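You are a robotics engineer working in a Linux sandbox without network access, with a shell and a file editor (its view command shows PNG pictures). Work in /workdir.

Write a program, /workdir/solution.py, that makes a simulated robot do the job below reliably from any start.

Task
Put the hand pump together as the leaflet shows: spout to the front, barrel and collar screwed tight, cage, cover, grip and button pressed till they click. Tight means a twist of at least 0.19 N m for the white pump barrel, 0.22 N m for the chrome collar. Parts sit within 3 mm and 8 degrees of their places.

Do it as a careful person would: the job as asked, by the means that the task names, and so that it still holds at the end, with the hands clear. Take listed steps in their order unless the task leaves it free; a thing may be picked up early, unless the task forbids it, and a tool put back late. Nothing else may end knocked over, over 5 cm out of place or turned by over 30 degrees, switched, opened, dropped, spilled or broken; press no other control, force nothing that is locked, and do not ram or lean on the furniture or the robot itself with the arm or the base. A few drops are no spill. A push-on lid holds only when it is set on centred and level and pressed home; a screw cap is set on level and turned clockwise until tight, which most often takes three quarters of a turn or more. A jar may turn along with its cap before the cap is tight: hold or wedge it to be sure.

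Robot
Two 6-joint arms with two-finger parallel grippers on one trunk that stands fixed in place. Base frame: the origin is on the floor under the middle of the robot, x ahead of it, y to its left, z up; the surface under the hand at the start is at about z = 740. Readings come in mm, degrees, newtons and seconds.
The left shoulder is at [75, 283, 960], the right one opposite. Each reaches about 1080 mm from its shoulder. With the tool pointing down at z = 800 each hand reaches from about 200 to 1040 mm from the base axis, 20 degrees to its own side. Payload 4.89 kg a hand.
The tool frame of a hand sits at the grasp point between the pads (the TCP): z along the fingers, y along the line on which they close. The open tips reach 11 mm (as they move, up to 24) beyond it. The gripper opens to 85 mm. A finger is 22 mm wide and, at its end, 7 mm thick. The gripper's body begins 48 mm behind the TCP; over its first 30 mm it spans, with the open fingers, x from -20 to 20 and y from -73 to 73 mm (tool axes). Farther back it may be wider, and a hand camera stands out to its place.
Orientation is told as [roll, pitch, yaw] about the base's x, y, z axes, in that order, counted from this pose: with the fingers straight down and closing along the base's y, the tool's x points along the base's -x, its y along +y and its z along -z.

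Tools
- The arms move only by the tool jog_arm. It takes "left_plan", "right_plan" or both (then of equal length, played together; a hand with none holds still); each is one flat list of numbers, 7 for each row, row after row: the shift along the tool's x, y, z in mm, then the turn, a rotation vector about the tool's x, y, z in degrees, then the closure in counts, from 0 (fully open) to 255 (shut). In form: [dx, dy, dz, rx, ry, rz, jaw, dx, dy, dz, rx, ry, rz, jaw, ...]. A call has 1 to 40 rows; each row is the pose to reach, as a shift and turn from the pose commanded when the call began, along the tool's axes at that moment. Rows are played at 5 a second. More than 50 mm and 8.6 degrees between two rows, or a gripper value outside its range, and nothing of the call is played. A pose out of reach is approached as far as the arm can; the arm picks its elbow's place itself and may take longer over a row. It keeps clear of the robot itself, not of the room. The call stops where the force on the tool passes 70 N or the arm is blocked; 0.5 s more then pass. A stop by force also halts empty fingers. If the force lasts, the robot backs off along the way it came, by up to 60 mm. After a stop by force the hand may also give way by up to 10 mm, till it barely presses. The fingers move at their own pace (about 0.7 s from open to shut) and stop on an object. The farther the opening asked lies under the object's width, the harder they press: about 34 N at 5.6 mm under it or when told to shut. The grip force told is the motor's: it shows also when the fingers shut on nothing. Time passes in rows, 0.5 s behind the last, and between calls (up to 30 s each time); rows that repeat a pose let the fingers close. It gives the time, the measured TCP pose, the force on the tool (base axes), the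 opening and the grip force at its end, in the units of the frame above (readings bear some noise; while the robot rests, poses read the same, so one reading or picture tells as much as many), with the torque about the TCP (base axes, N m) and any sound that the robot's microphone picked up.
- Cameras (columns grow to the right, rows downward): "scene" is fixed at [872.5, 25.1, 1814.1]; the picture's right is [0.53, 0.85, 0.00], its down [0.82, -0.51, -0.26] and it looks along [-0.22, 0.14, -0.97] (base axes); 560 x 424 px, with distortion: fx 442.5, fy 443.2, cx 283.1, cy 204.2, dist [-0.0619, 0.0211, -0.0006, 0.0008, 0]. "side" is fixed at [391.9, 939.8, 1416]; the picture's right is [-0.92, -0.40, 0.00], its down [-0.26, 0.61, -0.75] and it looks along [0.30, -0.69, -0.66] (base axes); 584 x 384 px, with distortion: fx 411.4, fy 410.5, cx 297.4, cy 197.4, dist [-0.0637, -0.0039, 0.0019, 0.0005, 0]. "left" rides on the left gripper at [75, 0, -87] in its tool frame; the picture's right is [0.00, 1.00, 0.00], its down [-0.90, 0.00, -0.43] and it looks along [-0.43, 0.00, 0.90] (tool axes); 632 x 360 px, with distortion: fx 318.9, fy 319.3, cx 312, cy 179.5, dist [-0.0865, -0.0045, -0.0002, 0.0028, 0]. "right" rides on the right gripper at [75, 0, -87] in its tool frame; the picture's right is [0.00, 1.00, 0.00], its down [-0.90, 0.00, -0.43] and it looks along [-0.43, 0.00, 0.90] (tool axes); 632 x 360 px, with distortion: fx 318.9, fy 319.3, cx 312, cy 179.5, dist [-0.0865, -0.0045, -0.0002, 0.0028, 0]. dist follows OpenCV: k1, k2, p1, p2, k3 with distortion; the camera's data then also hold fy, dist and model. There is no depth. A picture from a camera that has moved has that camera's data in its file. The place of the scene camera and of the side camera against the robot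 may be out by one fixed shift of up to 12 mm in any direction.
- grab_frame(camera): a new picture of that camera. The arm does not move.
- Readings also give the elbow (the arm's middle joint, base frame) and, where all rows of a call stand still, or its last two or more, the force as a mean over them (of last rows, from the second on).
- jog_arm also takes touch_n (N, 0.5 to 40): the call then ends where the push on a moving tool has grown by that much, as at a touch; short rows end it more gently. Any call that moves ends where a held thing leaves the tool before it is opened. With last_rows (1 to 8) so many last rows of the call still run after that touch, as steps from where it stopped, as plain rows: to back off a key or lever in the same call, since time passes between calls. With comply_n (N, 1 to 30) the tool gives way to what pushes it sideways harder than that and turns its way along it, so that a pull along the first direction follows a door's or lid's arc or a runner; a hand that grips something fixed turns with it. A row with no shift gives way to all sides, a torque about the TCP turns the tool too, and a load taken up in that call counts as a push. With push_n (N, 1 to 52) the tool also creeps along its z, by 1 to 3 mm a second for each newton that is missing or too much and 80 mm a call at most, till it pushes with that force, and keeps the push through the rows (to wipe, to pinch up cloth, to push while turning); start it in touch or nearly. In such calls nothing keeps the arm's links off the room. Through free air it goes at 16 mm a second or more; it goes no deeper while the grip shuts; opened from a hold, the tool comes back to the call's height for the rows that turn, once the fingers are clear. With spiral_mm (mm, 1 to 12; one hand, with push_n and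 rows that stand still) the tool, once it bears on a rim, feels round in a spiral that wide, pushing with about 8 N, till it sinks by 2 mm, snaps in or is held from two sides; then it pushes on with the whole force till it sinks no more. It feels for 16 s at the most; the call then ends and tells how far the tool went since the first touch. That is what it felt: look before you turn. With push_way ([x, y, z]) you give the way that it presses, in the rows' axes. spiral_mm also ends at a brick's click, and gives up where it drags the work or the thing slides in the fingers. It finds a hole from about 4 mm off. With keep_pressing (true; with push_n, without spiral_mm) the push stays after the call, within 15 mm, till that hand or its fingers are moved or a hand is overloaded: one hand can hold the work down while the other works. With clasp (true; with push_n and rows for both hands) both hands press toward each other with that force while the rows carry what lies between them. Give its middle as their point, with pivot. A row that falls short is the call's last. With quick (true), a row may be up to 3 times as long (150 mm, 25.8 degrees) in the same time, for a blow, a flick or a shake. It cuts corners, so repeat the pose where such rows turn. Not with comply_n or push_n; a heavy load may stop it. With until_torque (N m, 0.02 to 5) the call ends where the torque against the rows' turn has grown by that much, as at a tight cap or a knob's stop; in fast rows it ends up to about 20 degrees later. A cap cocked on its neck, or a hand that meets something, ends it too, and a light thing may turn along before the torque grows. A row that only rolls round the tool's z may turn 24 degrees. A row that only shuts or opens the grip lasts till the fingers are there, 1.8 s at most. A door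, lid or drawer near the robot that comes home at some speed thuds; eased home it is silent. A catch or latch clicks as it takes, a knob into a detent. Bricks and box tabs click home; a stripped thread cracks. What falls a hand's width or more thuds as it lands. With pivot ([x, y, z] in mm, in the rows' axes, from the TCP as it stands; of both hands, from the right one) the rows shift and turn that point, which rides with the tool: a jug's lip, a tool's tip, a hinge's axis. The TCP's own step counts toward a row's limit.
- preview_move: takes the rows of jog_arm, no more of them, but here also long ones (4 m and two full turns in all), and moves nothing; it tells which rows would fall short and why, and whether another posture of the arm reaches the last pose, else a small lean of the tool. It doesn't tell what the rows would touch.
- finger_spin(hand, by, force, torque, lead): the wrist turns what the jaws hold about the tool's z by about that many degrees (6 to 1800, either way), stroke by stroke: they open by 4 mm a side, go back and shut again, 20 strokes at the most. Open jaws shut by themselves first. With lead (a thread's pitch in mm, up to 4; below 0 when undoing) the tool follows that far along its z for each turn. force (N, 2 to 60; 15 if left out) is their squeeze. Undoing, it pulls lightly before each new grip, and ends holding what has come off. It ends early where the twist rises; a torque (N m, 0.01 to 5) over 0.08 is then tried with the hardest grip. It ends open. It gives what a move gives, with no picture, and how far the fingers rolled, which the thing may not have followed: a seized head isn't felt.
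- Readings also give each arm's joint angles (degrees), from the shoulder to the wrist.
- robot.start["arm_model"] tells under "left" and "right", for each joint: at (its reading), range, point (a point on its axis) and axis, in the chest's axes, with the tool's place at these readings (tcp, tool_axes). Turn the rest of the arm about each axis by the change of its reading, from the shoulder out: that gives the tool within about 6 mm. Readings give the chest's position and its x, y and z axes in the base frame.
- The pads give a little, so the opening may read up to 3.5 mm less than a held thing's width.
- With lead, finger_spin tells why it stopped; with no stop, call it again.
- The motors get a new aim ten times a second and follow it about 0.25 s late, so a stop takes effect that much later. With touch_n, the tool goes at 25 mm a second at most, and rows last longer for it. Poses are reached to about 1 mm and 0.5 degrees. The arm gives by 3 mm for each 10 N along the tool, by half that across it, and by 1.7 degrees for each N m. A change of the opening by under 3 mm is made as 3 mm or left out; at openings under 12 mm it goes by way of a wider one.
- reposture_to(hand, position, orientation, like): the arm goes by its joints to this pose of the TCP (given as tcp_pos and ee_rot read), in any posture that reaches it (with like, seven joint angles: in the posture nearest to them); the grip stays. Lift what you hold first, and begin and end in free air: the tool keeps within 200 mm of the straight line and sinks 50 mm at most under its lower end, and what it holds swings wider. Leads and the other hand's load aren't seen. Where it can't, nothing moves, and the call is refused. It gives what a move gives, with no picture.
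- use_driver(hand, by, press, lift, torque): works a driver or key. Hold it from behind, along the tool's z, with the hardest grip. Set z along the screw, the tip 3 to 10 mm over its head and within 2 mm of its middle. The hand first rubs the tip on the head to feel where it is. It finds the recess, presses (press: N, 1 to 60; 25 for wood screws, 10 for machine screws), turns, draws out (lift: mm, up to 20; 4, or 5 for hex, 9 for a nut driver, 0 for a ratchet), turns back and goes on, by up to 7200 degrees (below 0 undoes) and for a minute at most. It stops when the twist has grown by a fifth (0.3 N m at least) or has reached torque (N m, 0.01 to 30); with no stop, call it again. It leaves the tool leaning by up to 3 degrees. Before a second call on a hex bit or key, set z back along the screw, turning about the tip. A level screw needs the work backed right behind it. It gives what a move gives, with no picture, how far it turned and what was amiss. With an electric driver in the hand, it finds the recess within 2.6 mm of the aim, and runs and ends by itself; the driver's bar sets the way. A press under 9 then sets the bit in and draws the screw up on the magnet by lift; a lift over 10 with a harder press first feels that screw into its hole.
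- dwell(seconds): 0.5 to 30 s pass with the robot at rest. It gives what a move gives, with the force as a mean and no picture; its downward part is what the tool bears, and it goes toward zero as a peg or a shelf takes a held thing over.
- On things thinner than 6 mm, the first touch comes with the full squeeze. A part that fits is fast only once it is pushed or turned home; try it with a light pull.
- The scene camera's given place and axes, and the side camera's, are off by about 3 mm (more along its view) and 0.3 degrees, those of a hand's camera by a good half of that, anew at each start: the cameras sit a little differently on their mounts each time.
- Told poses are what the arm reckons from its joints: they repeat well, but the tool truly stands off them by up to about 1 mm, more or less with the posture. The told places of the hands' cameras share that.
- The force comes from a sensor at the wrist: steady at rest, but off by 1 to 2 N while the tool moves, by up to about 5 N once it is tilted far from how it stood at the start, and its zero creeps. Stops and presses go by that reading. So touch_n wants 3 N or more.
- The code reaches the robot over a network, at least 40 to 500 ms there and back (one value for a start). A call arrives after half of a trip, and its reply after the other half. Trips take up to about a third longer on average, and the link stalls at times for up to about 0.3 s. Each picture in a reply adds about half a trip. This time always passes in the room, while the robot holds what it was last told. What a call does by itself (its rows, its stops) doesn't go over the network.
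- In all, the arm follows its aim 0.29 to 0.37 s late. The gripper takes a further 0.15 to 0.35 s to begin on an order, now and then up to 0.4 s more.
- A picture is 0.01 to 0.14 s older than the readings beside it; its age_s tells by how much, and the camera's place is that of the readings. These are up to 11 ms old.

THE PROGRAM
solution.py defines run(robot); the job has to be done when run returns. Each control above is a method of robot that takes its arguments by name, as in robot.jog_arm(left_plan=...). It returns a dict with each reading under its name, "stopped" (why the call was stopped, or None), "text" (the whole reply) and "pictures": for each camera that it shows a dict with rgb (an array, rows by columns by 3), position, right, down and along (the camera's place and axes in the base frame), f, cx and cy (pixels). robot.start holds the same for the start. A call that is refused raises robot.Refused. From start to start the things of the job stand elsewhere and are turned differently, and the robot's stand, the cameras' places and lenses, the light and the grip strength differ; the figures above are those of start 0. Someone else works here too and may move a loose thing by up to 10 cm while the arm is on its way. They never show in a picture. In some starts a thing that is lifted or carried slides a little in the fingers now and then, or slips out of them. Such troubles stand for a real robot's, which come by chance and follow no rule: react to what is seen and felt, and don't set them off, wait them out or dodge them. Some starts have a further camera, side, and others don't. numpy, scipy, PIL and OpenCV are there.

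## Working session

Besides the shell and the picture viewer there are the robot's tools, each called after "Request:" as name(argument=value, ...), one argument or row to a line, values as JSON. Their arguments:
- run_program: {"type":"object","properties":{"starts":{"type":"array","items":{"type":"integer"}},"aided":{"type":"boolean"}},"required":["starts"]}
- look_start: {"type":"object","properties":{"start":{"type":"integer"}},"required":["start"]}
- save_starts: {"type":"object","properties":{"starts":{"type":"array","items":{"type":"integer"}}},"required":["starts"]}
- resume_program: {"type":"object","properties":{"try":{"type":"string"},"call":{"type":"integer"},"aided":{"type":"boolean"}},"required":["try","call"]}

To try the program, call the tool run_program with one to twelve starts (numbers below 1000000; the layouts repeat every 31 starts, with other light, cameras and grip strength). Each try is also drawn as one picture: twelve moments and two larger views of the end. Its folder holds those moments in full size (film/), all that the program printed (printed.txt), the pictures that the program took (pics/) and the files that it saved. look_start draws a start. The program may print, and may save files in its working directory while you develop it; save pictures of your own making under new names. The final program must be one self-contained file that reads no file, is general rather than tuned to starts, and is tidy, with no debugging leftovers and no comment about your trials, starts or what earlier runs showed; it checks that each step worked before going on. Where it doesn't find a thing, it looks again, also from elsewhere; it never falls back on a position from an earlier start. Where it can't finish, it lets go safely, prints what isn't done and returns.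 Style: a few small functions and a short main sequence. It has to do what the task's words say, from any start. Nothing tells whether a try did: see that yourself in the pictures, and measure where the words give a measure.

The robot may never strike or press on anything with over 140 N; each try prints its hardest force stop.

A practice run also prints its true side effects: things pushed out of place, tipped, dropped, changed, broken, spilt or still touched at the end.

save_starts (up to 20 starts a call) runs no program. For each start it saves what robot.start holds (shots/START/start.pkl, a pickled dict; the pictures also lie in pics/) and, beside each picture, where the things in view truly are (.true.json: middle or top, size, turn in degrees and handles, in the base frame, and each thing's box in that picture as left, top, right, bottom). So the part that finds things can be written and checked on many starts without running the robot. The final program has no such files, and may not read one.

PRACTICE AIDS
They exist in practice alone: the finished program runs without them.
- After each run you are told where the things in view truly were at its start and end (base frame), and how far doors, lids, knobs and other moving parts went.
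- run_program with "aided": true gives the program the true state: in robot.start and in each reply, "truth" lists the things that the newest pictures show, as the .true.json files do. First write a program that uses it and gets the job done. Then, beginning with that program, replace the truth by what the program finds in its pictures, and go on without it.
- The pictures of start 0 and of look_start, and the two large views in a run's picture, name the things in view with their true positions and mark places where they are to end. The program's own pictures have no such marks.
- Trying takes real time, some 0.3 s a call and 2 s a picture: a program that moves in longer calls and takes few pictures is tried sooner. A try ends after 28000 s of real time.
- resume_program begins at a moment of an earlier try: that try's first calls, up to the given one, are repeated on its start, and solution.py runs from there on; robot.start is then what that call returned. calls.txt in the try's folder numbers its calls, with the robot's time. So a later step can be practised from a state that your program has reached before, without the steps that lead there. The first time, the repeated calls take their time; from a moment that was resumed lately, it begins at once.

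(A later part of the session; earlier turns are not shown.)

View /workdir/runs/087_start2088/film.png

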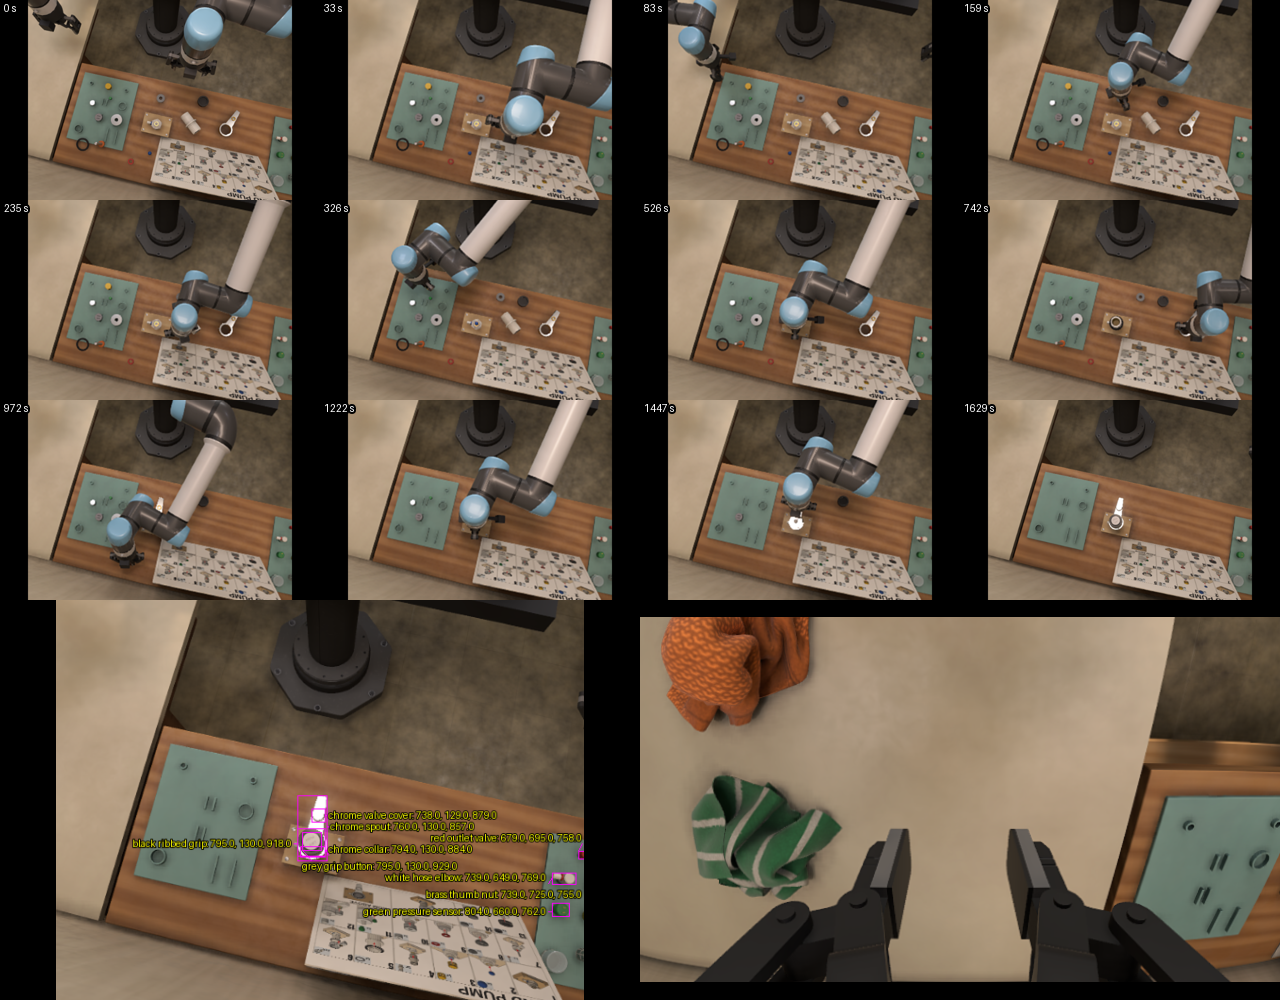

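View /workdir/runs/087_start2089/film.png

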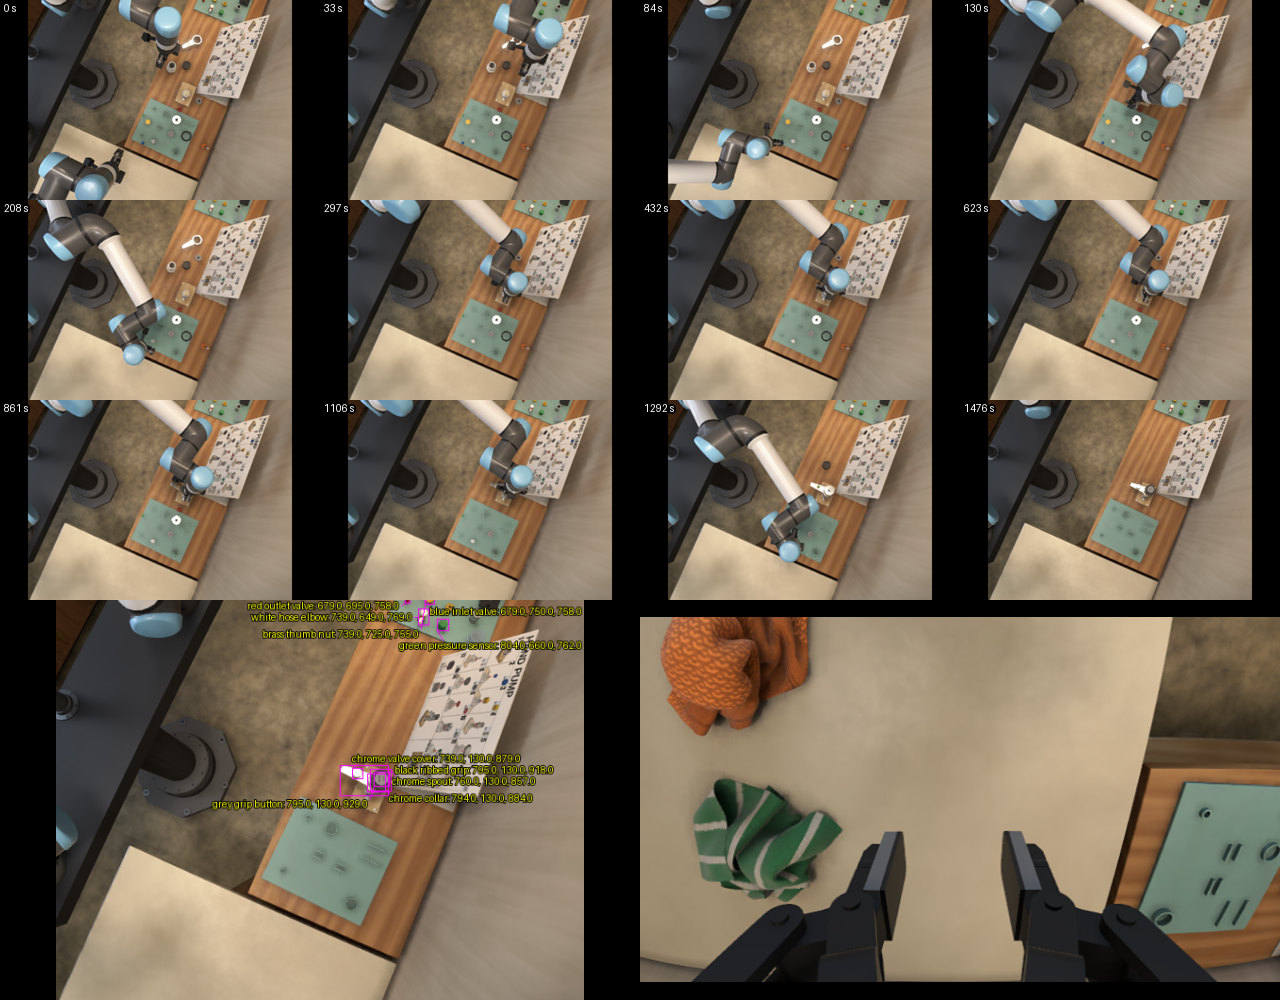

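Request:
run_program(
  starts=[2090,2092,2093,2096,2097,2098,2099,2108],
)

```text
start 2090: the program ran to its end; ended at 1414 s after 575 calls; force stops 0; side effects: none; picture: runs/088_start2090/film.png
truly, at the start (base frame, mm): blue valve ball middle [606.0, 240.0, 748.0], turned 56.0 degrees; black gasket middle [962.0, -133.0, 742.0], turned 116.0 degrees; chrome spout middle [715.0, 514.0, 758.0], turned -48.0 degrees; green outlet valve middle [1007.0, 36.0, 749.0], turned 173.0 degrees; orange plunger middle [956.0, 161.0, 789.0], turned 160.0 degrees; grey guide bush middle [832.0, -141.0, 756.0], turned -36.0 degrees; red rod seal middle [624.0, 157.0, 742.0], turned 145.0 degrees; yellow ball cage middle [672.0, -34.0, 759.0], turned -88.0 degrees; white pump barrel middle [706.0, 272.0, 785.0], turned -67.0 degrees; chrome valve cover middle [738.0, -181.0, 752.0], turned -178.0 degrees; chrome collar middle [803.0, 47.0, 765.0], turned -88.0 degrees; black ribbed grip middle [719.0, 360.0, 750.0], turned -146.0 degrees; grey grip button middle [812.0, -33.0, 763.0], turned -88.0 degrees; small draining board middle [777.0, -29.0, 750.0], turned -88.0 degrees; hand pump leaflet middle [938.0, 420.0, 873.0], turned -90.0 degrees
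truly, at the end (base frame, mm): blue valve ball middle [794.0, 180.0, 809.0], turned 59.0 degrees; black gasket middle [795.0, 181.0, 837.0], turned 140.0 degrees; chrome spout middle [759.0, 179.0, 857.0], turned -89.0 degrees; orange plunger middle [795.0, 180.0, 871.0], turned 117.0 degrees; grey guide bush middle [795.0, 180.0, 881.0], turned -23.0 degrees; red rod seal middle [794.0, 180.0, 892.0], turned 159.0 degrees; yellow ball cage middle [794.0, 180.0, 811.0], turned -57.0 degrees; white pump barrel middle [794.0, 180.0, 835.0], turned -70.0 degrees; chrome valve cover middle [738.0, 179.0, 879.0], turned -2.0 degrees; chrome collar middle [794.0, 180.0, 884.0], turned -91.0 degrees; black ribbed grip middle [795.0, 180.0, 918.0], turned -157.0 degrees; grey grip button middle [795.0, 180.0, 929.0], turned -73.0 degrees; red outlet valve middle [679.0, 745.0, 758.0], turned -90.0 degrees; white hose elbow middle [739.0, 699.0, 769.0], turned -90.0 degrees; blue inlet valve middle [679.0, 800.0, 758.0], turned -90.0 degrees; brass thumb nut middle [739.0, 775.0, 755.0], turned -90.0 degrees
The barrel is tight at 0.54 N m.
The collar is tight at 0.47 N m.
The pump is put together.

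start 2092: the program ran to its end; ended at 1560 s after 657 calls; force stops 0; side effects: none; picture: runs/088_start2092/film.png
truly, at the start (base frame, mm): blue valve ball middle [710.0, 14.0, 756.0], turned -33.0 degrees; black gasket middle [650.0, 144.0, 742.0], turned -175.0 degrees; chrome spout middle [656.0, 502.0, 758.0], turned -177.0 degrees; green outlet valve middle [728.0, -193.0, 757.0], turned 159.0 degrees; orange plunger middle [888.0, 98.0, 789.0], turned 170.0 degrees; grey guide bush middle [724.0, 92.0, 748.0], turned -139.0 degrees; red rod seal middle [953.0, -252.0, 742.0], turned -117.0 degrees; yellow ball cage middle [698.0, -102.0, 759.0], turned -96.0 degrees; white pump barrel middle [710.0, 261.0, 767.0], turned -127.0 degrees; chrome valve cover middle [776.0, -155.0, 759.0], turned 6.0 degrees; chrome collar middle [828.0, -24.0, 765.0], turned 143.0 degrees; black ribbed grip middle [738.0, 381.0, 750.0], turned 78.0 degrees; grey grip button middle [837.0, -121.0, 763.0], turned -96.0 degrees; small draining board middle [802.0, -112.0, 750.0], turned -96.0 degrees; hand pump leaflet middle [934.0, 394.0, 873.0], turned -87.0 degrees
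truly, at the end (base frame, mm): blue valve ball middle [794.0, 130.0, 809.0], turned -8.0 degrees; black gasket middle [795.0, 130.0, 837.0], turned -166.0 degrees; chrome spout middle [760.0, 130.0, 857.0], turned -88.0 degrees; green outlet valve middle [739.0, 129.0, 876.0], turned -168.0 degrees; orange plunger middle [795.0, 130.0, 871.0], turned -172.0 degrees; grey guide bush middle [794.0, 130.0, 881.0], turned -134.0 degrees; red rod seal middle [794.0, 130.0, 892.0], turned -16.0 degrees; yellow ball cage middle [794.0, 130.0, 811.0], turned -63.0 degrees; white pump barrel middle [794.0, 130.0, 835.0], turned -21.0 degrees; chrome valve cover middle [738.0, 129.0, 879.0], turned 39.0 degrees; chrome collar middle [794.0, 130.0, 884.0], turned 128.0 degrees; black ribbed grip middle [795.0, 130.0, 918.0], turned 69.0 degrees; grey grip button middle [795.0, 130.0, 929.0], turned -78.0 degrees; red outlet valve middle [679.0, 695.0, 758.0], turned -90.0 degrees; white hose elbow middle [739.0, 650.0, 769.0], turned -90.0 degrees; blue inlet valve middle [679.0, 750.0, 758.0], turned -90.0 degrees
the barrel slipped out of the fingers
The barrel is tight at 0.54 N m.
the seal slipped out of the fingers
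The collar is tight at 0.52 N m.
the button slipped out of the fingers
The pump is put together.

start 2093: the program ran to its end; ended at 1413 s after 588 calls; force stops 0; side effects: none; picture: runs/088_start2093/film.png
truly, at the start (base frame, mm): blue valve ball middle [620.0, 60.0, 748.0], turned 117.0 degrees; black gasket middle [907.0, 112.0, 742.0], turned 89.0 degrees; chrome spout middle [726.0, 456.0, 758.0], turned 32.0 degrees; green outlet valve middle [728.0, 9.0, 757.0], turned -137.0 degrees; orange plunger middle [693.0, -166.0, 797.0], turned -165.0 degrees; grey guide bush middle [995.0, -141.0, 748.0], turned 6.0 degrees; red rod seal middle [664.0, 113.0, 742.0], turned 64.0 degrees; yellow ball cage middle [674.0, -113.0, 759.0], turned -92.0 degrees; white pump barrel middle [681.0, 212.0, 767.0], turned -157.0 degrees; chrome valve cover middle [741.0, -196.0, 759.0], turned -92.0 degrees; chrome collar middle [812.0, -43.0, 765.0], turned -92.0 degrees; black ribbed grip middle [725.0, 307.0, 750.0], turned -116.0 degrees; grey grip button middle [799.0, -117.0, 763.0], turned 178.0 degrees; small draining board middle [779.0, -117.0, 750.0], turned -92.0 degrees
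truly, at the end (base frame, mm): blue valve ball middle [794.0, 130.0, 809.0], turned 134.0 degrees; black gasket middle [794.0, 131.0, 837.0], turned 3.0 degrees; chrome spout middle [760.0, 130.0, 857.0], turned -90.0 degrees; green outlet valve middle [738.0, 129.0, 876.0], turned -123.0 degrees; orange plunger middle [795.0, 130.0, 871.0], turned -142.0 degrees; grey guide bush middle [794.0, 130.0, 881.0], turned 50.0 degrees; red rod seal middle [794.0, 130.0, 892.0], turned 72.0 degrees; yellow ball cage middle [794.0, 130.0, 811.0], turned -63.0 degrees; white pump barrel middle [794.0, 130.0, 835.0], turned 42.0 degrees; chrome valve cover middle [739.0, 130.0, 879.0], turned -75.0 degrees; chrome collar middle [794.0, 130.0, 884.0], turned -106.0 degrees; black ribbed grip middle [795.0, 130.0, 918.0], turned -119.0 degrees; grey grip button middle [795.0, 130.0, 929.0], turned -152.0 degrees; red outlet valve middle [679.0, 695.0, 758.0], turned -90.0 degrees; white hose elbow middle [739.0, 649.0, 769.0], turned -90.0 degrees; blue inlet valve middle [679.0, 750.0, 758.0], turned -90.0 degrees
the seal slipped out of the fingers
The barrel is tight at 0.80 N m.
the fingers did not get the gasket
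The collar is tight at 0.58 N m.
The pump is put together.

start 2096: the program ran to its end; ended at 318 s after 222 calls; force stops 0; side effects: none; picture: runs/088_start2096/film.png
truly, at the start (base frame, mm): blue valve ball middle [832.0, 150.0, 748.0], turned -52.0 degrees; black gasket middle [705.0, 174.0, 742.0], turned -14.0 degrees; chrome spout middle [687.0, 540.0, 758.0], turned 106.0 degrees; green outlet valve middle [994.0, -121.0, 749.0], turned -113.0 degrees; orange plunger middle [812.0, -155.0, 789.0], turned 156.0 degrees; grey guide bush middle [814.0, -83.0, 756.0], turned 27.0 degrees; red rod seal middle [891.0, -137.0, 748.0], turned 121.0 degrees; yellow ball cage middle [689.0, -5.0, 759.0], turned -90.0 degrees; white pump barrel middle [776.0, 382.0, 785.0], turned -60.0 degrees; chrome valve cover middle [742.0, -66.0, 759.0], turned -99.0 degrees; chrome collar middle [813.0, 82.0, 765.0], turned -67.0 degrees; black ribbed grip middle [670.0, 399.0, 750.0], turned -53.0 degrees; grey grip button middle [829.0, -10.0, 763.0], turned -90.0 degrees; small draining board middle [794.0, -5.0, 750.0], turned -90.0 degrees; hand pump leaflet middle [938.0, 470.0, 873.0], turned -90.0 degrees
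truly, at the end (base frame, mm): blue valve ball middle [832.0, 150.0, 748.0], turned -52.0 degrees; black gasket middle [705.0, 174.0, 742.0], turned -14.0 degrees; chrome spout middle [687.0, 540.0, 758.0], turned 106.0 degrees; green outlet valve middle [994.0, -121.0, 749.0], turned -113.0 degrees; orange plunger middle [812.0, -155.0, 789.0], turned 156.0 degrees; grey guide bush middle [814.0, -83.0, 756.0], turned 27.0 degrees; red rod seal middle [891.0, -137.0, 748.0], turned 121.0 degrees; yellow ball cage middle [689.0, -5.0, 759.0], turned -90.0 degrees; white pump barrel middle [776.0, 382.0, 785.0], turned -60.0 degrees; chrome valve cover middle [742.0, -66.0, 759.0], turned -99.0 degrees; chrome collar middle [813.0, 82.0, 765.0], turned -67.0 degrees; black ribbed grip middle [670.0, 399.0, 750.0], turned -53.0 degrees; grey grip button middle [829.0, -10.0, 763.0], turned -90.0 degrees; white hose elbow middle [739.0, 750.0, 769.0], turned -90.0 degrees; red outlet valve middle [679.0, 795.0, 758.0], turned -90.0 degrees
the draining board is not in sight
the draining board is not in sight
the draining board is not in sight
the draining board is not in sight
the draining board is not in sight
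the draining board is not in sight
the draining board is not in sight
the draining board is not in sight
the draining board is not in sight
the draining board is not in sight
Stopped: the draining board is not in sight. Not done: ball, cage, barrel, gasket, spout, plunger, bush, seal, collar, valve, cover, grip, button

start 2097: the program ran to its end; ended at 1286 s after 554 calls; force stops 0; side effects: none; picture: runs/088_start2097/film.png
truly, at the start (base frame, mm): blue valve ball middle [565.0, 11.0, 748.0], turned -116.0 degrees; black gasket middle [840.0, 252.0, 742.0], turned 166.0 degrees; chrome spout middle [667.0, 640.0, 758.0], turned -102.0 degrees; green outlet valve middle [578.0, 73.0, 749.0], turned -64.0 degrees; orange plunger middle [657.0, -105.0, 789.0], turned 170.0 degrees; grey guide bush middle [901.0, 49.0, 753.0], turned -19.0 degrees; red rod seal middle [665.0, 214.0, 742.0], turned 25.0 degrees; yellow ball cage middle [639.0, 45.0, 759.0], turned -90.0 degrees; white pump barrel middle [677.0, 429.0, 785.0], turned -81.0 degrees; chrome valve cover middle [730.0, -101.0, 752.0], turned 1.0 degrees; chrome collar middle [774.0, 120.0, 765.0], turned -90.0 degrees; black ribbed grip middle [633.0, 520.0, 750.0], turned 76.0 degrees; grey grip button middle [779.0, 40.0, 763.0], turned -90.0 degrees; small draining board middle [744.0, 45.0, 750.0], turned -90.0 degrees; hand pump leaflet middle [887.0, 521.0, 873.0], turned -88.0 degrees
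truly, at the end (base frame, mm): blue valve ball middle [744.0, 280.0, 809.0], turned -89.0 degrees; black gasket middle [745.0, 280.0, 837.0], turned -131.0 degrees; chrome spout middle [710.0, 280.0, 857.0], turned -90.0 degrees; green outlet valve middle [689.0, 279.0, 876.0], turned -34.0 degrees; orange plunger middle [744.0, 280.0, 871.0], turned -161.0 degrees; grey guide bush middle [744.0, 280.0, 881.0], turned -30.0 degrees; red rod seal middle [744.0, 280.0, 892.0], turned 14.0 degrees; yellow ball cage middle [744.0, 280.0, 811.0], turned -69.0 degrees; white pump barrel middle [744.0, 280.0, 835.0], turned -90.0 degrees; chrome valve cover middle [689.0, 279.0, 879.0], turned 125.0 degrees; chrome collar middle [744.0, 280.0, 884.0], turned -74.0 degrees; black ribbed grip middle [744.0, 280.0, 918.0], turned 46.0 degrees; grey grip button middle [744.0, 280.0, 930.0], turned -76.0 degrees; white hose elbow middle [689.0, 799.0, 769.0], turned -90.0 degrees; hand pump leaflet middle [887.0, 521.0, 873.0], turned -88.0 degrees; red outlet valve middle [629.0, 845.0, 758.0], turned -90.0 degrees
The barrel is tight at 0.67 N m.
the collar is no longer where it was
The collar is tight at 0.48 N m.
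The pump is put together.

start 2098: the program ran to its end; ended at 1267 s after 533 calls; force stops 0; side effects: none; picture: runs/088_start2098/film.png
truly, at the start (base frame, mm): blue valve ball middle [639.0, 135.0, 748.0], turned 47.0 degrees; black gasket middle [892.0, 157.0, 742.0], turned 115.0 degrees; chrome spout middle [675.0, 559.0, 758.0], turned 76.0 degrees; green outlet valve middle [573.0, 187.0, 749.0], turned -83.0 degrees; orange plunger middle [946.0, 85.0, 789.0], turned 163.0 degrees; grey guide bush middle [683.0, 228.0, 748.0], turned -58.0 degrees; red rod seal middle [827.0, 184.0, 742.0], turned 76.0 degrees; yellow ball cage middle [652.0, 2.0, 759.0], turned -122.0 degrees; white pump barrel middle [718.0, 425.0, 767.0], turned -141.0 degrees; chrome valve cover middle [720.0, -52.0, 759.0], turned 7.0 degrees; chrome collar middle [773.0, 94.0, 765.0], turned 149.0 degrees; black ribbed grip middle [593.0, 443.0, 750.0], turned -94.0 degrees; grey grip button middle [784.0, 25.0, 755.0], turned -127.0 degrees; small draining board middle [744.0, -5.0, 750.0], turned -90.0 degrees; hand pump leaflet middle [892.0, 479.0, 873.0], turned -90.0 degrees
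truly, at the end (base frame, mm): blue valve ball middle [744.0, 230.0, 809.0], turned 140.0 degrees; black gasket middle [744.0, 230.0, 837.0], turned 97.0 degrees; chrome spout middle [709.0, 230.0, 857.0], turned -91.0 degrees; green outlet valve middle [687.0, 230.0, 876.0], turned -77.0 degrees; orange plunger middle [745.0, 230.0, 871.0], turned 169.0 degrees; grey guide bush middle [744.0, 230.0, 881.0], turned -70.0 degrees; red rod seal middle [744.0, 230.0, 892.0], turned 62.0 degrees; yellow ball cage middle [744.0, 230.0, 811.0], turned -98.0 degrees; white pump barrel middle [744.0, 230.0, 835.0], turned 54.0 degrees; chrome valve cover middle [688.0, 230.0, 879.0], turned 38.0 degrees; chrome collar middle [744.0, 230.0, 884.0], turned 143.0 degrees; black ribbed grip middle [745.0, 230.0, 918.0], turned -118.0 degrees; grey grip button middle [745.0, 230.0, 929.0], turned -105.0 degrees; white hose elbow middle [689.0, 749.0, 769.0], turned -90.0 degrees; red outlet valve middle [629.0, 795.0, 758.0], turned -90.0 degrees; green pressure sensor middle [754.0, 760.0, 762.0], turned -90.0 degrees
The barrel is tight at 0.48 N m.
The collar is tight at 0.49 N m.
The pump is put together.

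start 2099: the program ran to its end; ended at 1652 s after 716 calls; force stops 0; side effects: none; picture: runs/088_start2099/film.png
truly, at the start (base frame, mm): blue valve ball middle [932.0, -104.0, 756.0], turned 147.0 degrees; black gasket middle [652.0, 70.0, 742.0], turned -112.0 degrees; chrome spout middle [680.0, 402.0, 758.0], turned -102.0 degrees; green outlet valve middle [730.0, 22.0, 749.0], turned 141.0 degrees; orange plunger middle [991.0, 97.0, 789.0], turned 96.0 degrees; grey guide bush middle [848.0, -302.0, 748.0], turned -179.0 degrees; red rod seal middle [877.0, 58.0, 742.0], turned -100.0 degrees; yellow ball cage middle [673.0, -140.0, 759.0], turned -8.0 degrees; white pump barrel middle [673.0, 169.0, 785.0], turned -122.0 degrees; chrome valve cover middle [743.0, -232.0, 759.0], turned 165.0 degrees; chrome collar middle [824.0, -80.0, 765.0], turned -90.0 degrees; black ribbed grip middle [671.0, 310.0, 750.0], turned -71.0 degrees; grey grip button middle [829.0, -160.0, 763.0], turned -90.0 degrees; small draining board middle [794.0, -155.0, 750.0], turned -90.0 degrees
truly, at the end (base frame, mm): blue valve ball middle [794.0, 80.0, 809.0], turned 28.0 degrees; black gasket middle [794.0, 81.0, 837.0], turned -109.0 degrees; chrome spout middle [760.0, 80.0, 857.0], turned -91.0 degrees; green outlet valve middle [738.0, 80.0, 876.0], turned 157.0 degrees; orange plunger middle [794.0, 80.0, 871.0], turned -78.0 degrees; grey guide bush middle [794.0, 80.0, 881.0], turned -29.0 degrees; red rod seal middle [794.0, 80.0, 892.0], turned -104.0 degrees; yellow ball cage middle [794.0, 80.0, 811.0], turned 20.0 degrees; white pump barrel middle [794.0, 80.0, 835.0], turned -116.0 degrees; chrome valve cover middle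 [739.0, 80.0, 879.0], turned -170.0 degrees; chrome collar middle [794.0, 80.0, 884.0], turned -105.0 degrees; black ribbed grip middle [794.0, 80.0, 918.0], turned -71.0 degrees; grey grip button middle [794.0, 80.0, 929.0], turned -119.0 degrees; red outlet valve middle [679.0, 645.0, 758.0], turned -90.0 degrees; white hose elbow middle [739.0, 599.0, 769.0], turned -90.0 degrees; blue inlet valve middle [679.0, 700.0, 758.0], turned -90.0 degrees
the cage slipped out of the fingers
The barrel is tight at 0.54 N m.
The collar is tight at 0.52 N m.
the button slipped out of the fingers
the button slipped out of the fingers
the button slipped out of the fingers
the button slipped out of the fingers
The pump is put together.

start 2108: the program ran to its end; ended at 1400 s after 537 calls; force stops 0; side effects: none; picture: runs/088_start2108/film.png
truly, at the start (base frame, mm): blue valve ball middle [738.0, 129.0, 748.0], turned 131.0 degrees; black gasket middle [678.0, 129.0, 748.0], turned -75.0 degrees; chrome spout middle [685.0, 623.0, 758.0], turned 79.0 degrees; green outlet valve middle [925.0, 129.0, 749.0], turned 128.0 degrees; orange plunger middle [578.0, 36.0, 789.0], turned -95.0 degrees; grey guide bush middle [766.0, -77.0, 756.0], turned -173.0 degrees; red rod seal middle [881.0, 105.0, 750.0], turned 71.0 degrees; yellow ball cage middle [626.0, 3.0, 759.0], turned 95.0 degrees; white pump barrel middle [647.0, 361.0, 767.0], turned -32.0 degrees; chrome valve cover middle [691.0, -155.0, 752.0], turned -5.0 degrees; chrome collar middle [774.0, 70.0, 765.0], turned -90.0 degrees; black ribbed grip middle [712.0, 475.0, 750.0], turned 137.0 degrees; grey grip button middle [779.0, -10.0, 763.0], turned -90.0 degrees; hand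 pump leaflet middle [893.0, 464.0, 873.0], turned -89.0 degrees; small draining board middle [744.0, -5.0, 750.0], turned -90.0 degrees
truly, at the end (base frame, mm): blue valve ball middle [744.0, 230.0, 809.0], turned -133.0 degrees; black gasket middle [743.0, 229.0, 837.0], turned -47.0 degrees; chrome spout middle [710.0, 230.0, 857.0], turned -89.0 degrees; orange plunger middle [744.0, 230.0, 871.0], turned -74.0 degrees; grey guide bush middle [744.0, 230.0, 881.0], turned -148.0 degrees; red rod seal middle [745.0, 230.0, 892.0], turned 43.0 degrees; yellow ball cage middle [744.0, 230.0, 811.0], turned 110.0 degrees; white pump barrel middle [744.0, 230.0, 835.0], turned 164.0 degrees; chrome valve cover middle [689.0, 230.0, 879.0], turned 62.0 degrees; chrome collar middle [744.0, 230.0, 884.0], turned -88.0 degrees; black ribbed grip middle [744.0, 230.0, 918.0], turned 113.0 degrees; grey grip button middle [744.0, 230.0, 929.0], turned -54.0 degrees; white hose elbow middle [689.0, 749.0, 769.0], turned -90.0 degrees; red outlet valve middle [629.0, 795.0, 758.0], turned -90.0 degrees; green pressure sensor middle [754.0, 760.0, 762.0], turned -90.0 degrees; hand pump leaflet middle [893.0, 464.0, 873.0], turned -89.0 degrees
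The barrel is tight at 0.86 N m.
the gasket slipped out of the fingers
The collar is tight at 0.56 N m.
The pump is put together.
```

```bash
cd /workdir && ls src dev | head -120 && wc -l src/* && ls runs/088_start2096 runs/088_start2096/pics | head -80 && grep -n "not in sight" src/*
```

```text
dev:
align.py
att.py
base0.py
brief.sh
btn.pkl
btn_data.py
btn_ev.py
btn_ev2.py
build.py
byp.sh
cal0.pkl
crops.py
data.py
dbg_close.py
debug.py
ed.py
ends.pkl
ends_data.py
ends_ev.py
ends_ev2.py
ends_sum.py
ev_close.py
ev_gasket.py
ev_hold.py
ev_survey.py
ev_vac.py
ev_vac2.py
final_039.py
final_049.py
final_052.py
final_056.py
final_070.py
final_084.py
final_087.py
fit0.py
flip_mock.py
flip_mock2.py
hem1.pkl
hem2.pkl
hem_try.py
hem_try2.py
hemmed.py
hold_reach.py
lib.py
mem.py
mkrooms.py
mock.py
mocklib.py
over.py
par.sh
probe.py
quick.py
ramps.py
rims.py
rooms
seatfit.py
seatfit2.py
seats.py
show.py
spout_ev.py
spout_fit.py
spout_fit2.py
spoutang.py
src_028
src_031
src_032
src_037
src_038
src_039
src_049
src_051
src_052
src_056
src_070
src_082
src_084
src_087
survey_test.py
t_drag.py
t_flip.py
t_gasket.py
t_grip.py
t_hold.py
t_lead.py
t_look.py
t_moved.py
t_onesurvey.py
t_ramp.py
t_ramp2.py
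t_ramp3.py
t_rescue.py
t_seal.py
t_seal2.py
t_spout.py
t_tight.py
t_torque.py
t_twist.py
t_wedge.py
tcrops.py
track.py
truth.py
viz.py

src:
a_shapes.py
b_models.py
c_vision.py
d_find.py
e_room.py
f_arm.py
g_plan.py
h_job.py
z_main.py
  217 src/a_shapes.py
   86 src/b_models.py
  207 src/c_vision.py
  323 src/d_find.py
  166 src/e_room.py
  212 src/f_arm.py
  156 src/g_plan.py
  429 src/h_job.py
   35 src/z_main.py
 1831 total
runs/088_start2096:
calls.txt
film
film.png
pics
printed.txt
solution.py

runs/088_start2096/pics:
000_left.json
000_left.png
000_right.json
000_right.png
000_scene.json
000_scene.png
000_side.json
000_side.png
004_right.json
004_right.png
006_right.json
006_right.png
008_right.json
008_right.png
011_right.json
011_right.png
015_left.json
015_left.png
017_left.json
017_left.png
019_left.json
019_left.png
022_left.json
022_left.png
024_left.json
024_left.png
026_left.json
026_left.png
030_right.json
030_right.png
033_right.json
033_right.png
035_right.json
035_right.png
037_right.json
037_right.png
041_left.json
041_left.png
043_left.json
043_left.png
046_left.json
046_left.png
048_left.json
048_left.png
050_left.json
050_left.png
053_left.json
053_left.png
057_right.json
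057_right.png
059_right.json
059_right.png
061_right.json
061_right.png
064_right.json
064_right.png
068_left.json
068_left.png
070_left.json
070_left.png
072_left.json
072_left.png
075_left.json
075_left.png
077_left.json
077_left.png
079_left.json
079_left.png
083_right.json
083_right.png
086_right.json
src/d_find.py:60:        raise Trouble("the draining board is not in sight")
src/d_find.py:75:        raise Trouble("the table is not in sight")
src/d_find.py:157:        raise Trouble("the pump's base is not in sight")
```

View /workdir/runs/088_start2096/film.png

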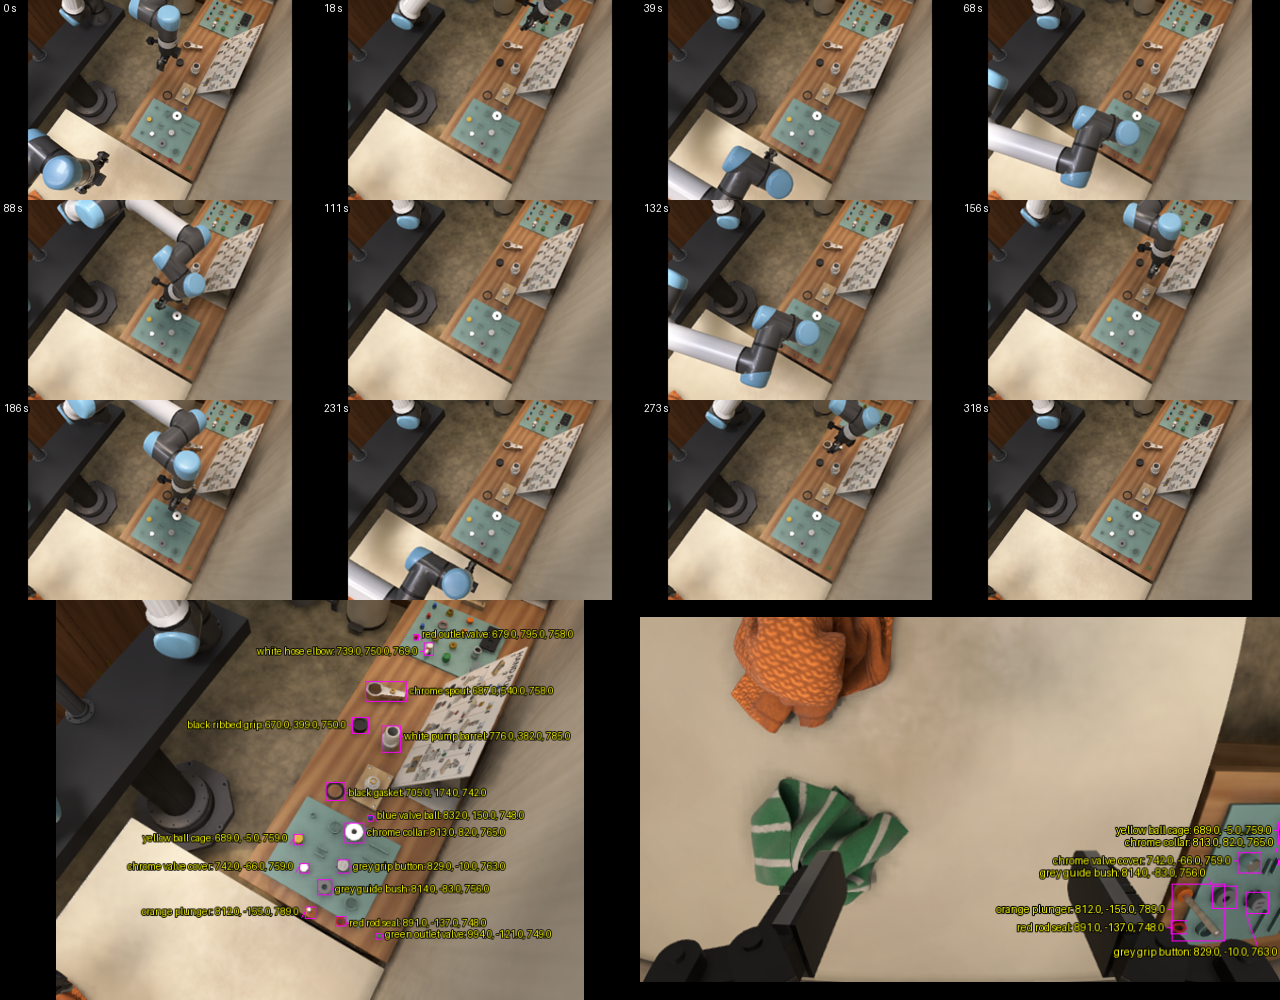

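```bash
cd /workdir && cat src/d_find.py
```

```text
# ---------------------------------------------------------------- finding things

CELL = 2.0
AREA = np.stack(np.meshgrid(np.arange(480, 1200, CELL), np.arange(-420, 820, CELL), indexing="ij"), -1)


def share(views, points, colour):
    """The share of the views that show a colour at each point, and how many show the point."""
    labels = np.array([view.colours(points) for view in views])
    seen = np.sum(labels != UNSEEN, 0)
    return np.sum(labels == colour, 0) / np.maximum(seen, 1), seen


def level(xy, z):
    return np.concatenate([xy, np.broadcast_to(z, xy.shape[:-1])[..., None]], -1)


def patches(mask, least):
    """The cells of each connected patch of a map, largest first."""
    index = cv2.connectedComponents(mask.astype(np.uint8))[1]
    sizes = np.bincount(index.ravel())
    return [index == i for i in np.argsort(-sizes) if i and sizes[i] * CELL ** 2 >= least]


def opened(mask, cells):
    return cv2.morphologyEx(mask.astype(np.uint8), cv2.MORPH_OPEN, np.ones((cells, cells))) > 0


def depth(mask):
    """How far each cell lies inside a region of the map."""
    return CELL * cv2.distanceTransform(mask.astype(np.uint8), cv2.DIST_L2, 5)


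def grown(mask, by):
    return depth(~mask) <= by


def peaks(scores, area, count):
    """The highest scores of a map that lie well apart, and their places."""
    for _ in range(count):
        _, score, _, (j, i) = cv2.minMaxLoc(scores)
        cv2.circle(scores, (j, i), 12, -1e4, -1)
        yield score, area[i, j]


def rectangle(cells):
    """The pose (on the table) and half sizes of the rectangle round some cells of the map."""
    middle, size, yaw = cv2.minAreaRect(AREA[cells].astype(np.float32))
    quarters = round(yaw / 90)
    return pose([*middle, TABLE], about("z", yaw - 90 * quarters)), np.roll(size, quarters) / 2


def find_boards(views):
    """The pose of the draining board, and the rectangles of the other boards."""
    teal = share(views, level(AREA, TABLE + 8), BOARD_COLOUR)[0] > 0.6
    boards = sorted(map(rectangle, patches(opened(teal, 4), 6000)), key=lambda r: abs(r[0][1, 3]) - 2 * r[1].min())
    if not boards or boards[0][1].min() < 100:
        raise Trouble("the draining board is not in sight")
    return fit(BOARD, boards[0][0], views, (20, 20, 0.01, 0.01, 0.01, 5), (6, 4, 3, 2)), boards[1:]


def find_table(views):
    """The rectangle of the wooden table top."""
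    points, votes, seen = level(AREA, TABLE), 0, 0
    for view in views:
        uv = view.project(points)
        labels = sample(view.seen, uv, cv2.INTER_NEAREST, UNSEEN)
        wooden = (labels == WOOD) & (sample(view.hue, uv)[..., 0] - view.camera.tint[0] > 0.41)
        votes, seen = votes + (wooden | (labels == BOARD_COLOUR)), seen + (labels != UNSEEN)
    top = cv2.morphologyEx(opened(votes > 0.6 * seen, 3).astype(np.uint8), cv2.MORPH_CLOSE, np.ones((3, 3)))
    tops = patches(opened(top, 9), 1e4)
    if not tops:
        raise Trouble("the table is not in sight")
    return rectangle(tops[0])


def best_match(poses, inside, outside, views, colour):
    """How well each pose has the colour on its inside points and not on its outside points."""
    on, seen = share(views, carry(poses, np.vstack([inside, outside])), colour)
    on, seen, n = on ** 2, seen > 0, len(inside)
    return on[:, :n].sum(1) / (seen[:, :n].sum(1) + 0.05 * n) - on[:, n:].sum(1) / (seen[:, n:].sum(1) + 1)


def find_leaflet(views):
    face = [(0.7 * z, y, z) for y in np.linspace(-205, 205, 9) for z in (8, 25, 60, 110)]
    front = [(x, y, 0) for y in np.linspace(-205, 205, 12) for x in (-4, -12)]
    sides = [(x, y, 0) for x in (4, 20) for y in (215, 225)] + [(x, -y, 0) for x in (10, 40, 80) for y in (215, 225, 250)]
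    T = pose([870, 420, TABLE])
    for span, yaws in (((160, 260), range(-6, 7, 3)), ((12, 40), range(-4, 5, 2)), ((4, 8), (-1, 0, 1))):
        options = grid(np.linspace(-1, 1, 33) * span[0], np.linspace(-1, 1, 17) * span[1], yaws)
        poses = T @ pose(options * [1, 1, 0], about("z", options[:, 2]))
        T = poses[np.argmax(best_match(poses, face, front + sides, views, GREY))]
    return fit(LEAFLET, T, views, (6, 6, 0.01, 0.01, 0.01, 2), (8, 6, 4, 3, 2))


class Slices:
    """Level cuts through the room, coloured by what the views agree on; rests maps a height to the cells searched there."""

    def __init__(self, views, rests):
        x, y, long, wide = cv2.boundingRect(grown(np.any(list(rests.values()), 0), 50).astype(np.uint8))
        window = np.s_[y:y + wide, x:x + long]
        self.area, self.rests = AREA[window], {lift: cells[window] for lift, cells in rests.items() if cells.any()}
        self.views, self.labels = views, {}

    def share(self, colour, z):
        if z not in self.labels:
            self.labels[z] = np.array([view.colours(level(self.area, TABLE + z)) for view in self.views])
        labels = self.labels[z]
        return ((np.sum(labels == colour, 0) + 0.03) / (np.sum(labels != UNSEEN, 0) + 0.1)).astype(np.float32) ** 2

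    def matches(self, shape, rotations, colour, count):
        """The poses at which the footprint of a shape fits the colour best, at the height where it is widest."""
        span = CELL * np.arange(-(shape.radius // CELL) - 4, shape.radius // CELL + 5)
        middle = foot_drop(shape, rotations[0]) + rotations[0, 2] @ shape.middle
        heights = np.arange(2 * middle - 1, 0, -3)
        cuts = shape.distance((grid(heights, span, span)[:, [1, 2, 0]] - middle * UP) @ rotations[0] + shape.middle)
        cuts = cuts.reshape(len(heights), len(span), -1).astype(np.float32)
        footprint, centre, options = cuts.min(0), (len(span) // 2,) * 2, []
        z = heights[np.argmax(np.sum(cuts[:, abs(footprint) < 1] < 1.5, 1))]
        shares = {lift: self.share(colour, 4 * round((z + lift) / 4)) for lift in self.rests}
        for R in rotations:
            yaw = departure(pose(UP, R), pose(UP, rotations[0]))[5]
            turned = cv2.warpAffine(footprint, cv2.getRotationMatrix2D(centre, yaw, 1), footprint.shape, borderValue=9)
            inside, beside = turned < 0, abs(turned - 4) < 2
            kernel = (inside / inside.sum() - beside / beside.sum()).astype(np.float32)
            for lift, cells in self.rests.items():
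                scores = cv2.filter2D(shares[lift], -1, kernel) * cells
                options += [(score, level(xy, TABLE + lift + middle), R) for score, xy in peaks(scores, self.area, count)]
        kept = []
        for score, place, R in sorted(options, key=lambda option: -option[0]):
            if score > 0.12 and all(norm(place - other) > 20 or np.trace(R.T @ held) < 1 for other, held in kept):
                kept.append((place, R))
        return [pose(place - R @ shape.middle, R) for place, R in kept[:count]]


def find_base(views, allowed):
    """The pose of the pump's base: where the views have edges on its block's outline and on the rims of its neck."""
    contrasts, cells = [view.contrast() for view in views], grid(*[CELL * np.arange(-40, 41)] * 2)
    scores = 0
    for z, shape in ((20, BLOCK), (50, NECK), (60, NECK), (64, NECK)):
        uvs = [view.project(level(AREA, TABLE + z)) for view in views]
        seen = sum(sample(view.seen, uv, cv2.INTER_NEAREST, UNSEEN) != UNSEEN for view, uv in zip(views, uvs))
        edges = sum(sample(contrast, uv) for contrast, uv in zip(contrasts, uvs)) / (seen + 0.3)
        away = abs(shape.distance(level(cells, z - 3))).reshape(81, 81)
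        on, off = away < 1.2, abs(away - 5) < 1.2
        scores = scores + cv2.filter2D(edges.astype(np.float32), -1, (on / on.sum() - 0.7 * off / off.sum())) * allowed
    found = []
    for _, xy in peaks(scores, AREA, 5):
        near = nearest(views, level(xy, TABLE))
        for yaw in (-5, 0, 5):
            T = fit(BASE, pose(level(xy, TABLE), about("z", yaw)), near, (10, 10, 0.01, 0.01, 0.01, 10), (6, 4, 3, 2))
            found.append((edge_support(BLOCK, T, near) + edge_support(NECK, T, near), T))
    score, T = max(found, key=lambda candidate: candidate[0])
    if score < 0.6:
        raise Trouble("the pump's base is not in sight")
    return T


def nearest(views, point, count=4):
    """The views that show the place round a point best."""
    around = point + grid((-20, 0, 20), (-20, 0, 20), (0, 20))
    worth = [np.mean(view.colours(around) != UNSEEN) ** 2 / view.scale(point) ** 2 for view in views]
    return [views[i] for i in np.argsort(worth)[::-1][:count] if worth[i] > 0] or views[:1]


def on_side(part):
    """The two ways in which a part lies on its side with its top toward x. The spout's arm slopes down to the ground."""
    return about("y", {BARREL: 99.0, PLUNGER: 94.7}.get(part, 90.0)) @ about("z", [-78.5, 78.5] if part is SPOUT else [0.0, 180])


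def attitudes(part):
    """The ways in which a part can rest on a level top, as stacks of rotations that differ in yaw only."""
    yaws = about("z", np.arange(0, 360, 10.0 if part.shape.radius > 40 else 22.5))
    if part is SPOUT:
        return [yaws @ R for R in (np.eye(3), *on_side(part), about("y", 186.0))]
    if part in (BALL, GASKET, SEAL):
        return [yaws[:1]]
    return [yaws[:1], yaws @ on_side(part)[0]] + [yaws[:1] @ about("x", 180.0)] * (part is not PLUNGER)


def foot_drop(shape, R):
    """How far the lowest point of a turned shape lies under its origin."""
    return -np.min(shape.corners @ R[2])


def surroundings(shape, T, view):
    """Points that show just beside a shape, and farther round it."""
    eye = into(T, view.frame[:3, 3])
    span = np.linspace(-1, 1, 45) * (1.2 * shape.radius + 14)
    across = np.stack(np.meshgrid(span, span), -1).reshape(-1, 2) @ view.frame[:3, :2].T @ T[:3, :3]
    P = shape.middle + unit(shape.middle - eye) * shape.radius + across
    rim, near = shape.blocks(P, eye, -1.5), shape.blocks(P, eye, -5)
    return carry(T, P[near & ~rim]), carry(T, P[~near])


def faces(part, T, view):
    """The points of a part that show: those lit from above, those that mirror the ground, and those in a hollow."""
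    (points, normals), eye = part.coloured.skin, into(T, view.frame[:3, 3])
    sight = unit(points - eye)
    facing = -np.sum(sight * normals, 1)
    shows = ~part.shape.blocks(points, eye) & (facing > np.linspace(0.1, 0.9, len(points)))
    out = sight + 2 * facing[:, None] * normals if part.shade is CHROME else normals
    hollow, rise = part.shape.blocks(points + 0.3 * normals, points + 100 * out) & (part.shade is CHROME), out @ T[2, :3]
    return [carry(T, points[shows & kind]) for kind in (~hollow & (rise > 0.4), ~hollow & (rise < -0.3), hollow)]


def likeness(part, T, views):
    """How much a part at a pose looks like what the views show there: above 0 if it does."""
    on, beside, shades, bore = [], [], [], []
    for view in views:
        top, mirror, hollow = faces(part, T, view)
        near, far = surroundings(part.coloured, T, view)
        for tally, labels in ((on, view.colours(top)), (beside, view.colours(np.vstack([near, mirror])))):
            tally.append(labels[labels != UNSEEN] == part.colour)
        lit, far = top[view.colours(top) == part.colour], far[view.colours(far) <= WOOD]
        if len(lit) > 3 and len(far) > 3:
            ground = np.median(view.lightness(far) + 0.27 * (view.colours(far) == WOOD))
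            shades.append(np.median(view.lightness(lit)) - ground)
            if part.shade is CHROME:
                bore += [sign * (view.lightness(P) < ground - 1.1) for sign, P in ((-1, top), (-1, mirror), (1, hollow))]
    on, beside, bore = (np.concatenate(tally + [np.zeros(5)]).mean() for tally in (on, beside, bore))
    shade = np.median(shades) if shades else np.mean(part.shade)
    off_shade = max(part.shade[0] - shade, shade - part.shade[1], 0)
    return edge_support(part.shape, T, views) + on - beside + 2 * bore - off_shade - 0.8


def bareness(part, T, views):
    """The share of a part's place in which the views show the ground; a half if they show too little of that place."""
    labels = np.concatenate([view.colours(carry(T, part.coloured.skin[0])) for view in views])
    labels = labels[labels != UNSEEN]
    return np.mean(labels <= WOOD) if len(labels) > 0.4 * len(part.coloured.skin[0]) else 0.5


def candidates(parts, views, rests, count):
    """Poses at which the views may show the parts, with the weight of the evidence."""
    slices, found = Slices(views, rests), []
    for part in parts:
        for rotations in attitudes(part):
            for T in slices.matches(part.coloured, rotations, part.colour, count):
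                near = nearest(views, carry(T, part.shape.middle))
                T = fit(part.shape, T, near, (4, 4, 2, 10, 10, 10), (7, 5, 3, 2, 2))
                length = len(part.shape.outline(into(T, near[0].frame[:3, 3]), 1.0)[0])
                found.append((likeness(part, T, near) * length ** 0.25 + 0.1 * (tilt(T) < 45), part, T))
    return found


def overlap(part, T, other, U):
    return other.shape.distance(into(U, carry(T, part.shape.skin[0]))).min() < -2


def assign(found, least):
    """Gives each part its best pose that no better candidate has taken."""
    chosen = {}
    for score, part, T in sorted(found, key=lambda option: -option[0]):
        if score > least and part not in chosen and not any(overlap(part, T, *other) for other in chosen.items()):
            chosen[part] = T
    return chosen


def rested(part, xy, R, lift):
    """The pose of a turned part with its middle over a place and its lowest point on a top."""
    return pose(level(xy - R[:2] @ part.shape.middle, TABLE + lift + foot_drop(part.shape, R)), R)


def settle(part, T, views):
    """Refines the pose of a part, and lays it level on a top where it is nearly so."""
    free = fit(part.shape, T, views, (3, 3, 3, 10, 10, 10), (4, 3, 2, 2))
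    off = min((tilt(free) - tilt(turns[0]) for turns in attitudes(part)), key=abs)
    T = nudge(free, np.r_[0, 0, 0, off * unit(np.cross(free[:3, 2], UP))], carry(free, part.shape.middle))
    low = T[2, 3] - foot_drop(part.shape, T[:3, :3]) - TABLE
    drop = min(low - np.array([0, 8, 16, 20]), key=abs) * (low < 24)
    T = fit(part.shape, shifted(T, -drop * UP), views, (2, 2, 0.01 if low < 24 else 2, 0.001, 0.001, 5), (3, 2))
    slight = np.radians(abs(off)) * part.shape.radius < 2.5 + 0.02 * part.shape.radius
    return T if slight or part is BALL or edge_support(part.shape, T, views) > 0.9 * edge_support(part.shape, free, views) else free


def stances(part, T, lifts):
    """The ways in which a part may stand, lie or lean on some tops at about the place of a pose."""
    xy, turns = carry(T, part.shape.middle)[:2], list(about("z", [0.0, -3, 3, -6, 6]) @ T[:3, :3])
    if part is BARREL or part.shape.radius < 40:
        turns += list(np.concatenate(attitudes(part)))
    if part is not BALL and part.shape.height < 25:
        for lean in (14.0, 30.0) if part is GASKET else (25.0,):
            turns += list(about("z", np.arange(0, 360, 30.0)) @ about("y", lean))
    return [rested(part, xy, R, lift) for R in turns for lift in lifts]


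def examine(part, T, views, lifts):
    """How well close views show a part at about a pose, and its true pose there."""
    shifts, rough = grid(np.arange(-6, 6.1, 1.2), np.arange(-6, 6.1, 1.2), [0]), []
    for U in stances(part, T, lifts):
        scores = sum(view.overlay(part.shape, U, shifts) for view in views)
        U = shifted(U, shifts[scores.argmax()])
        rough.append((scores.max() / len(views) + likeness(part, U, views), U))
    options = [settle(part, U, views) for _, U in sorted(rough, key=lambda option: -option[0])[:8]] + [settle(part, T, views)]
    return max(((likeness(part, U, views) + 0.05 * (tilt(U) < 0.1), U) for U in options), key=lambda option: option[0])


def lettering(T, views):
    """How much darker than the rest of the button's top its two lines of print show, at the turn where they show best."""
    strips = level(grid((0, -5, 5, -9.5, 9.5), (-1, 0, 1), np.arange(-6, 7)) @ [[1, 0], [1, 0], [0, 1]], BUTTON.shape.height)
    points = carry(T @ pose([0, 0, 0], about("z", np.arange(0, 180, 10.0))), strips).reshape(18, 5, -1, 3)
    return np.mean([view.lightness(points).mean(2) @ [0.72, -0.5, -0.5, 0.14, 0.14] for view in views], 0).max()


def end_marks(part, T, views):
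    """Above 0 if the views that face a part's ends show there what they should: the mouth of a bore, or print."""
    marks = 0
    for z, way, body in ((0, -1, part.shape.bodies[0]), (part.shape.height, 1, part.shape.bodies[-1])):
        facing = [view for view in views if angle(view.frame[:3, 3] - carry(T, z * UP), way * T[:3, 2]) < 60]
        if facing and body.inner:
            marks += edge_support(Shape(Tube(0, body.inner, z, z + 0.01)), T, facing) - 0.25
        if facing and part is BUTTON and way > 0:
            marks += lettering(T, facing) - 0.06
    return marks


def right_way(part, T, views, way):
    """A pose, or the same end for end: as the marks on the ends say, or else with the top the way that is expected."""
    ends = T, T @ pose(part.shape.height * UP, about("x", 180.0))
    return max(ends, key=lambda U: end_marks(part, U, views) + 0.01 * U[:3, 2] @ way) if part in DRUMS else T
```

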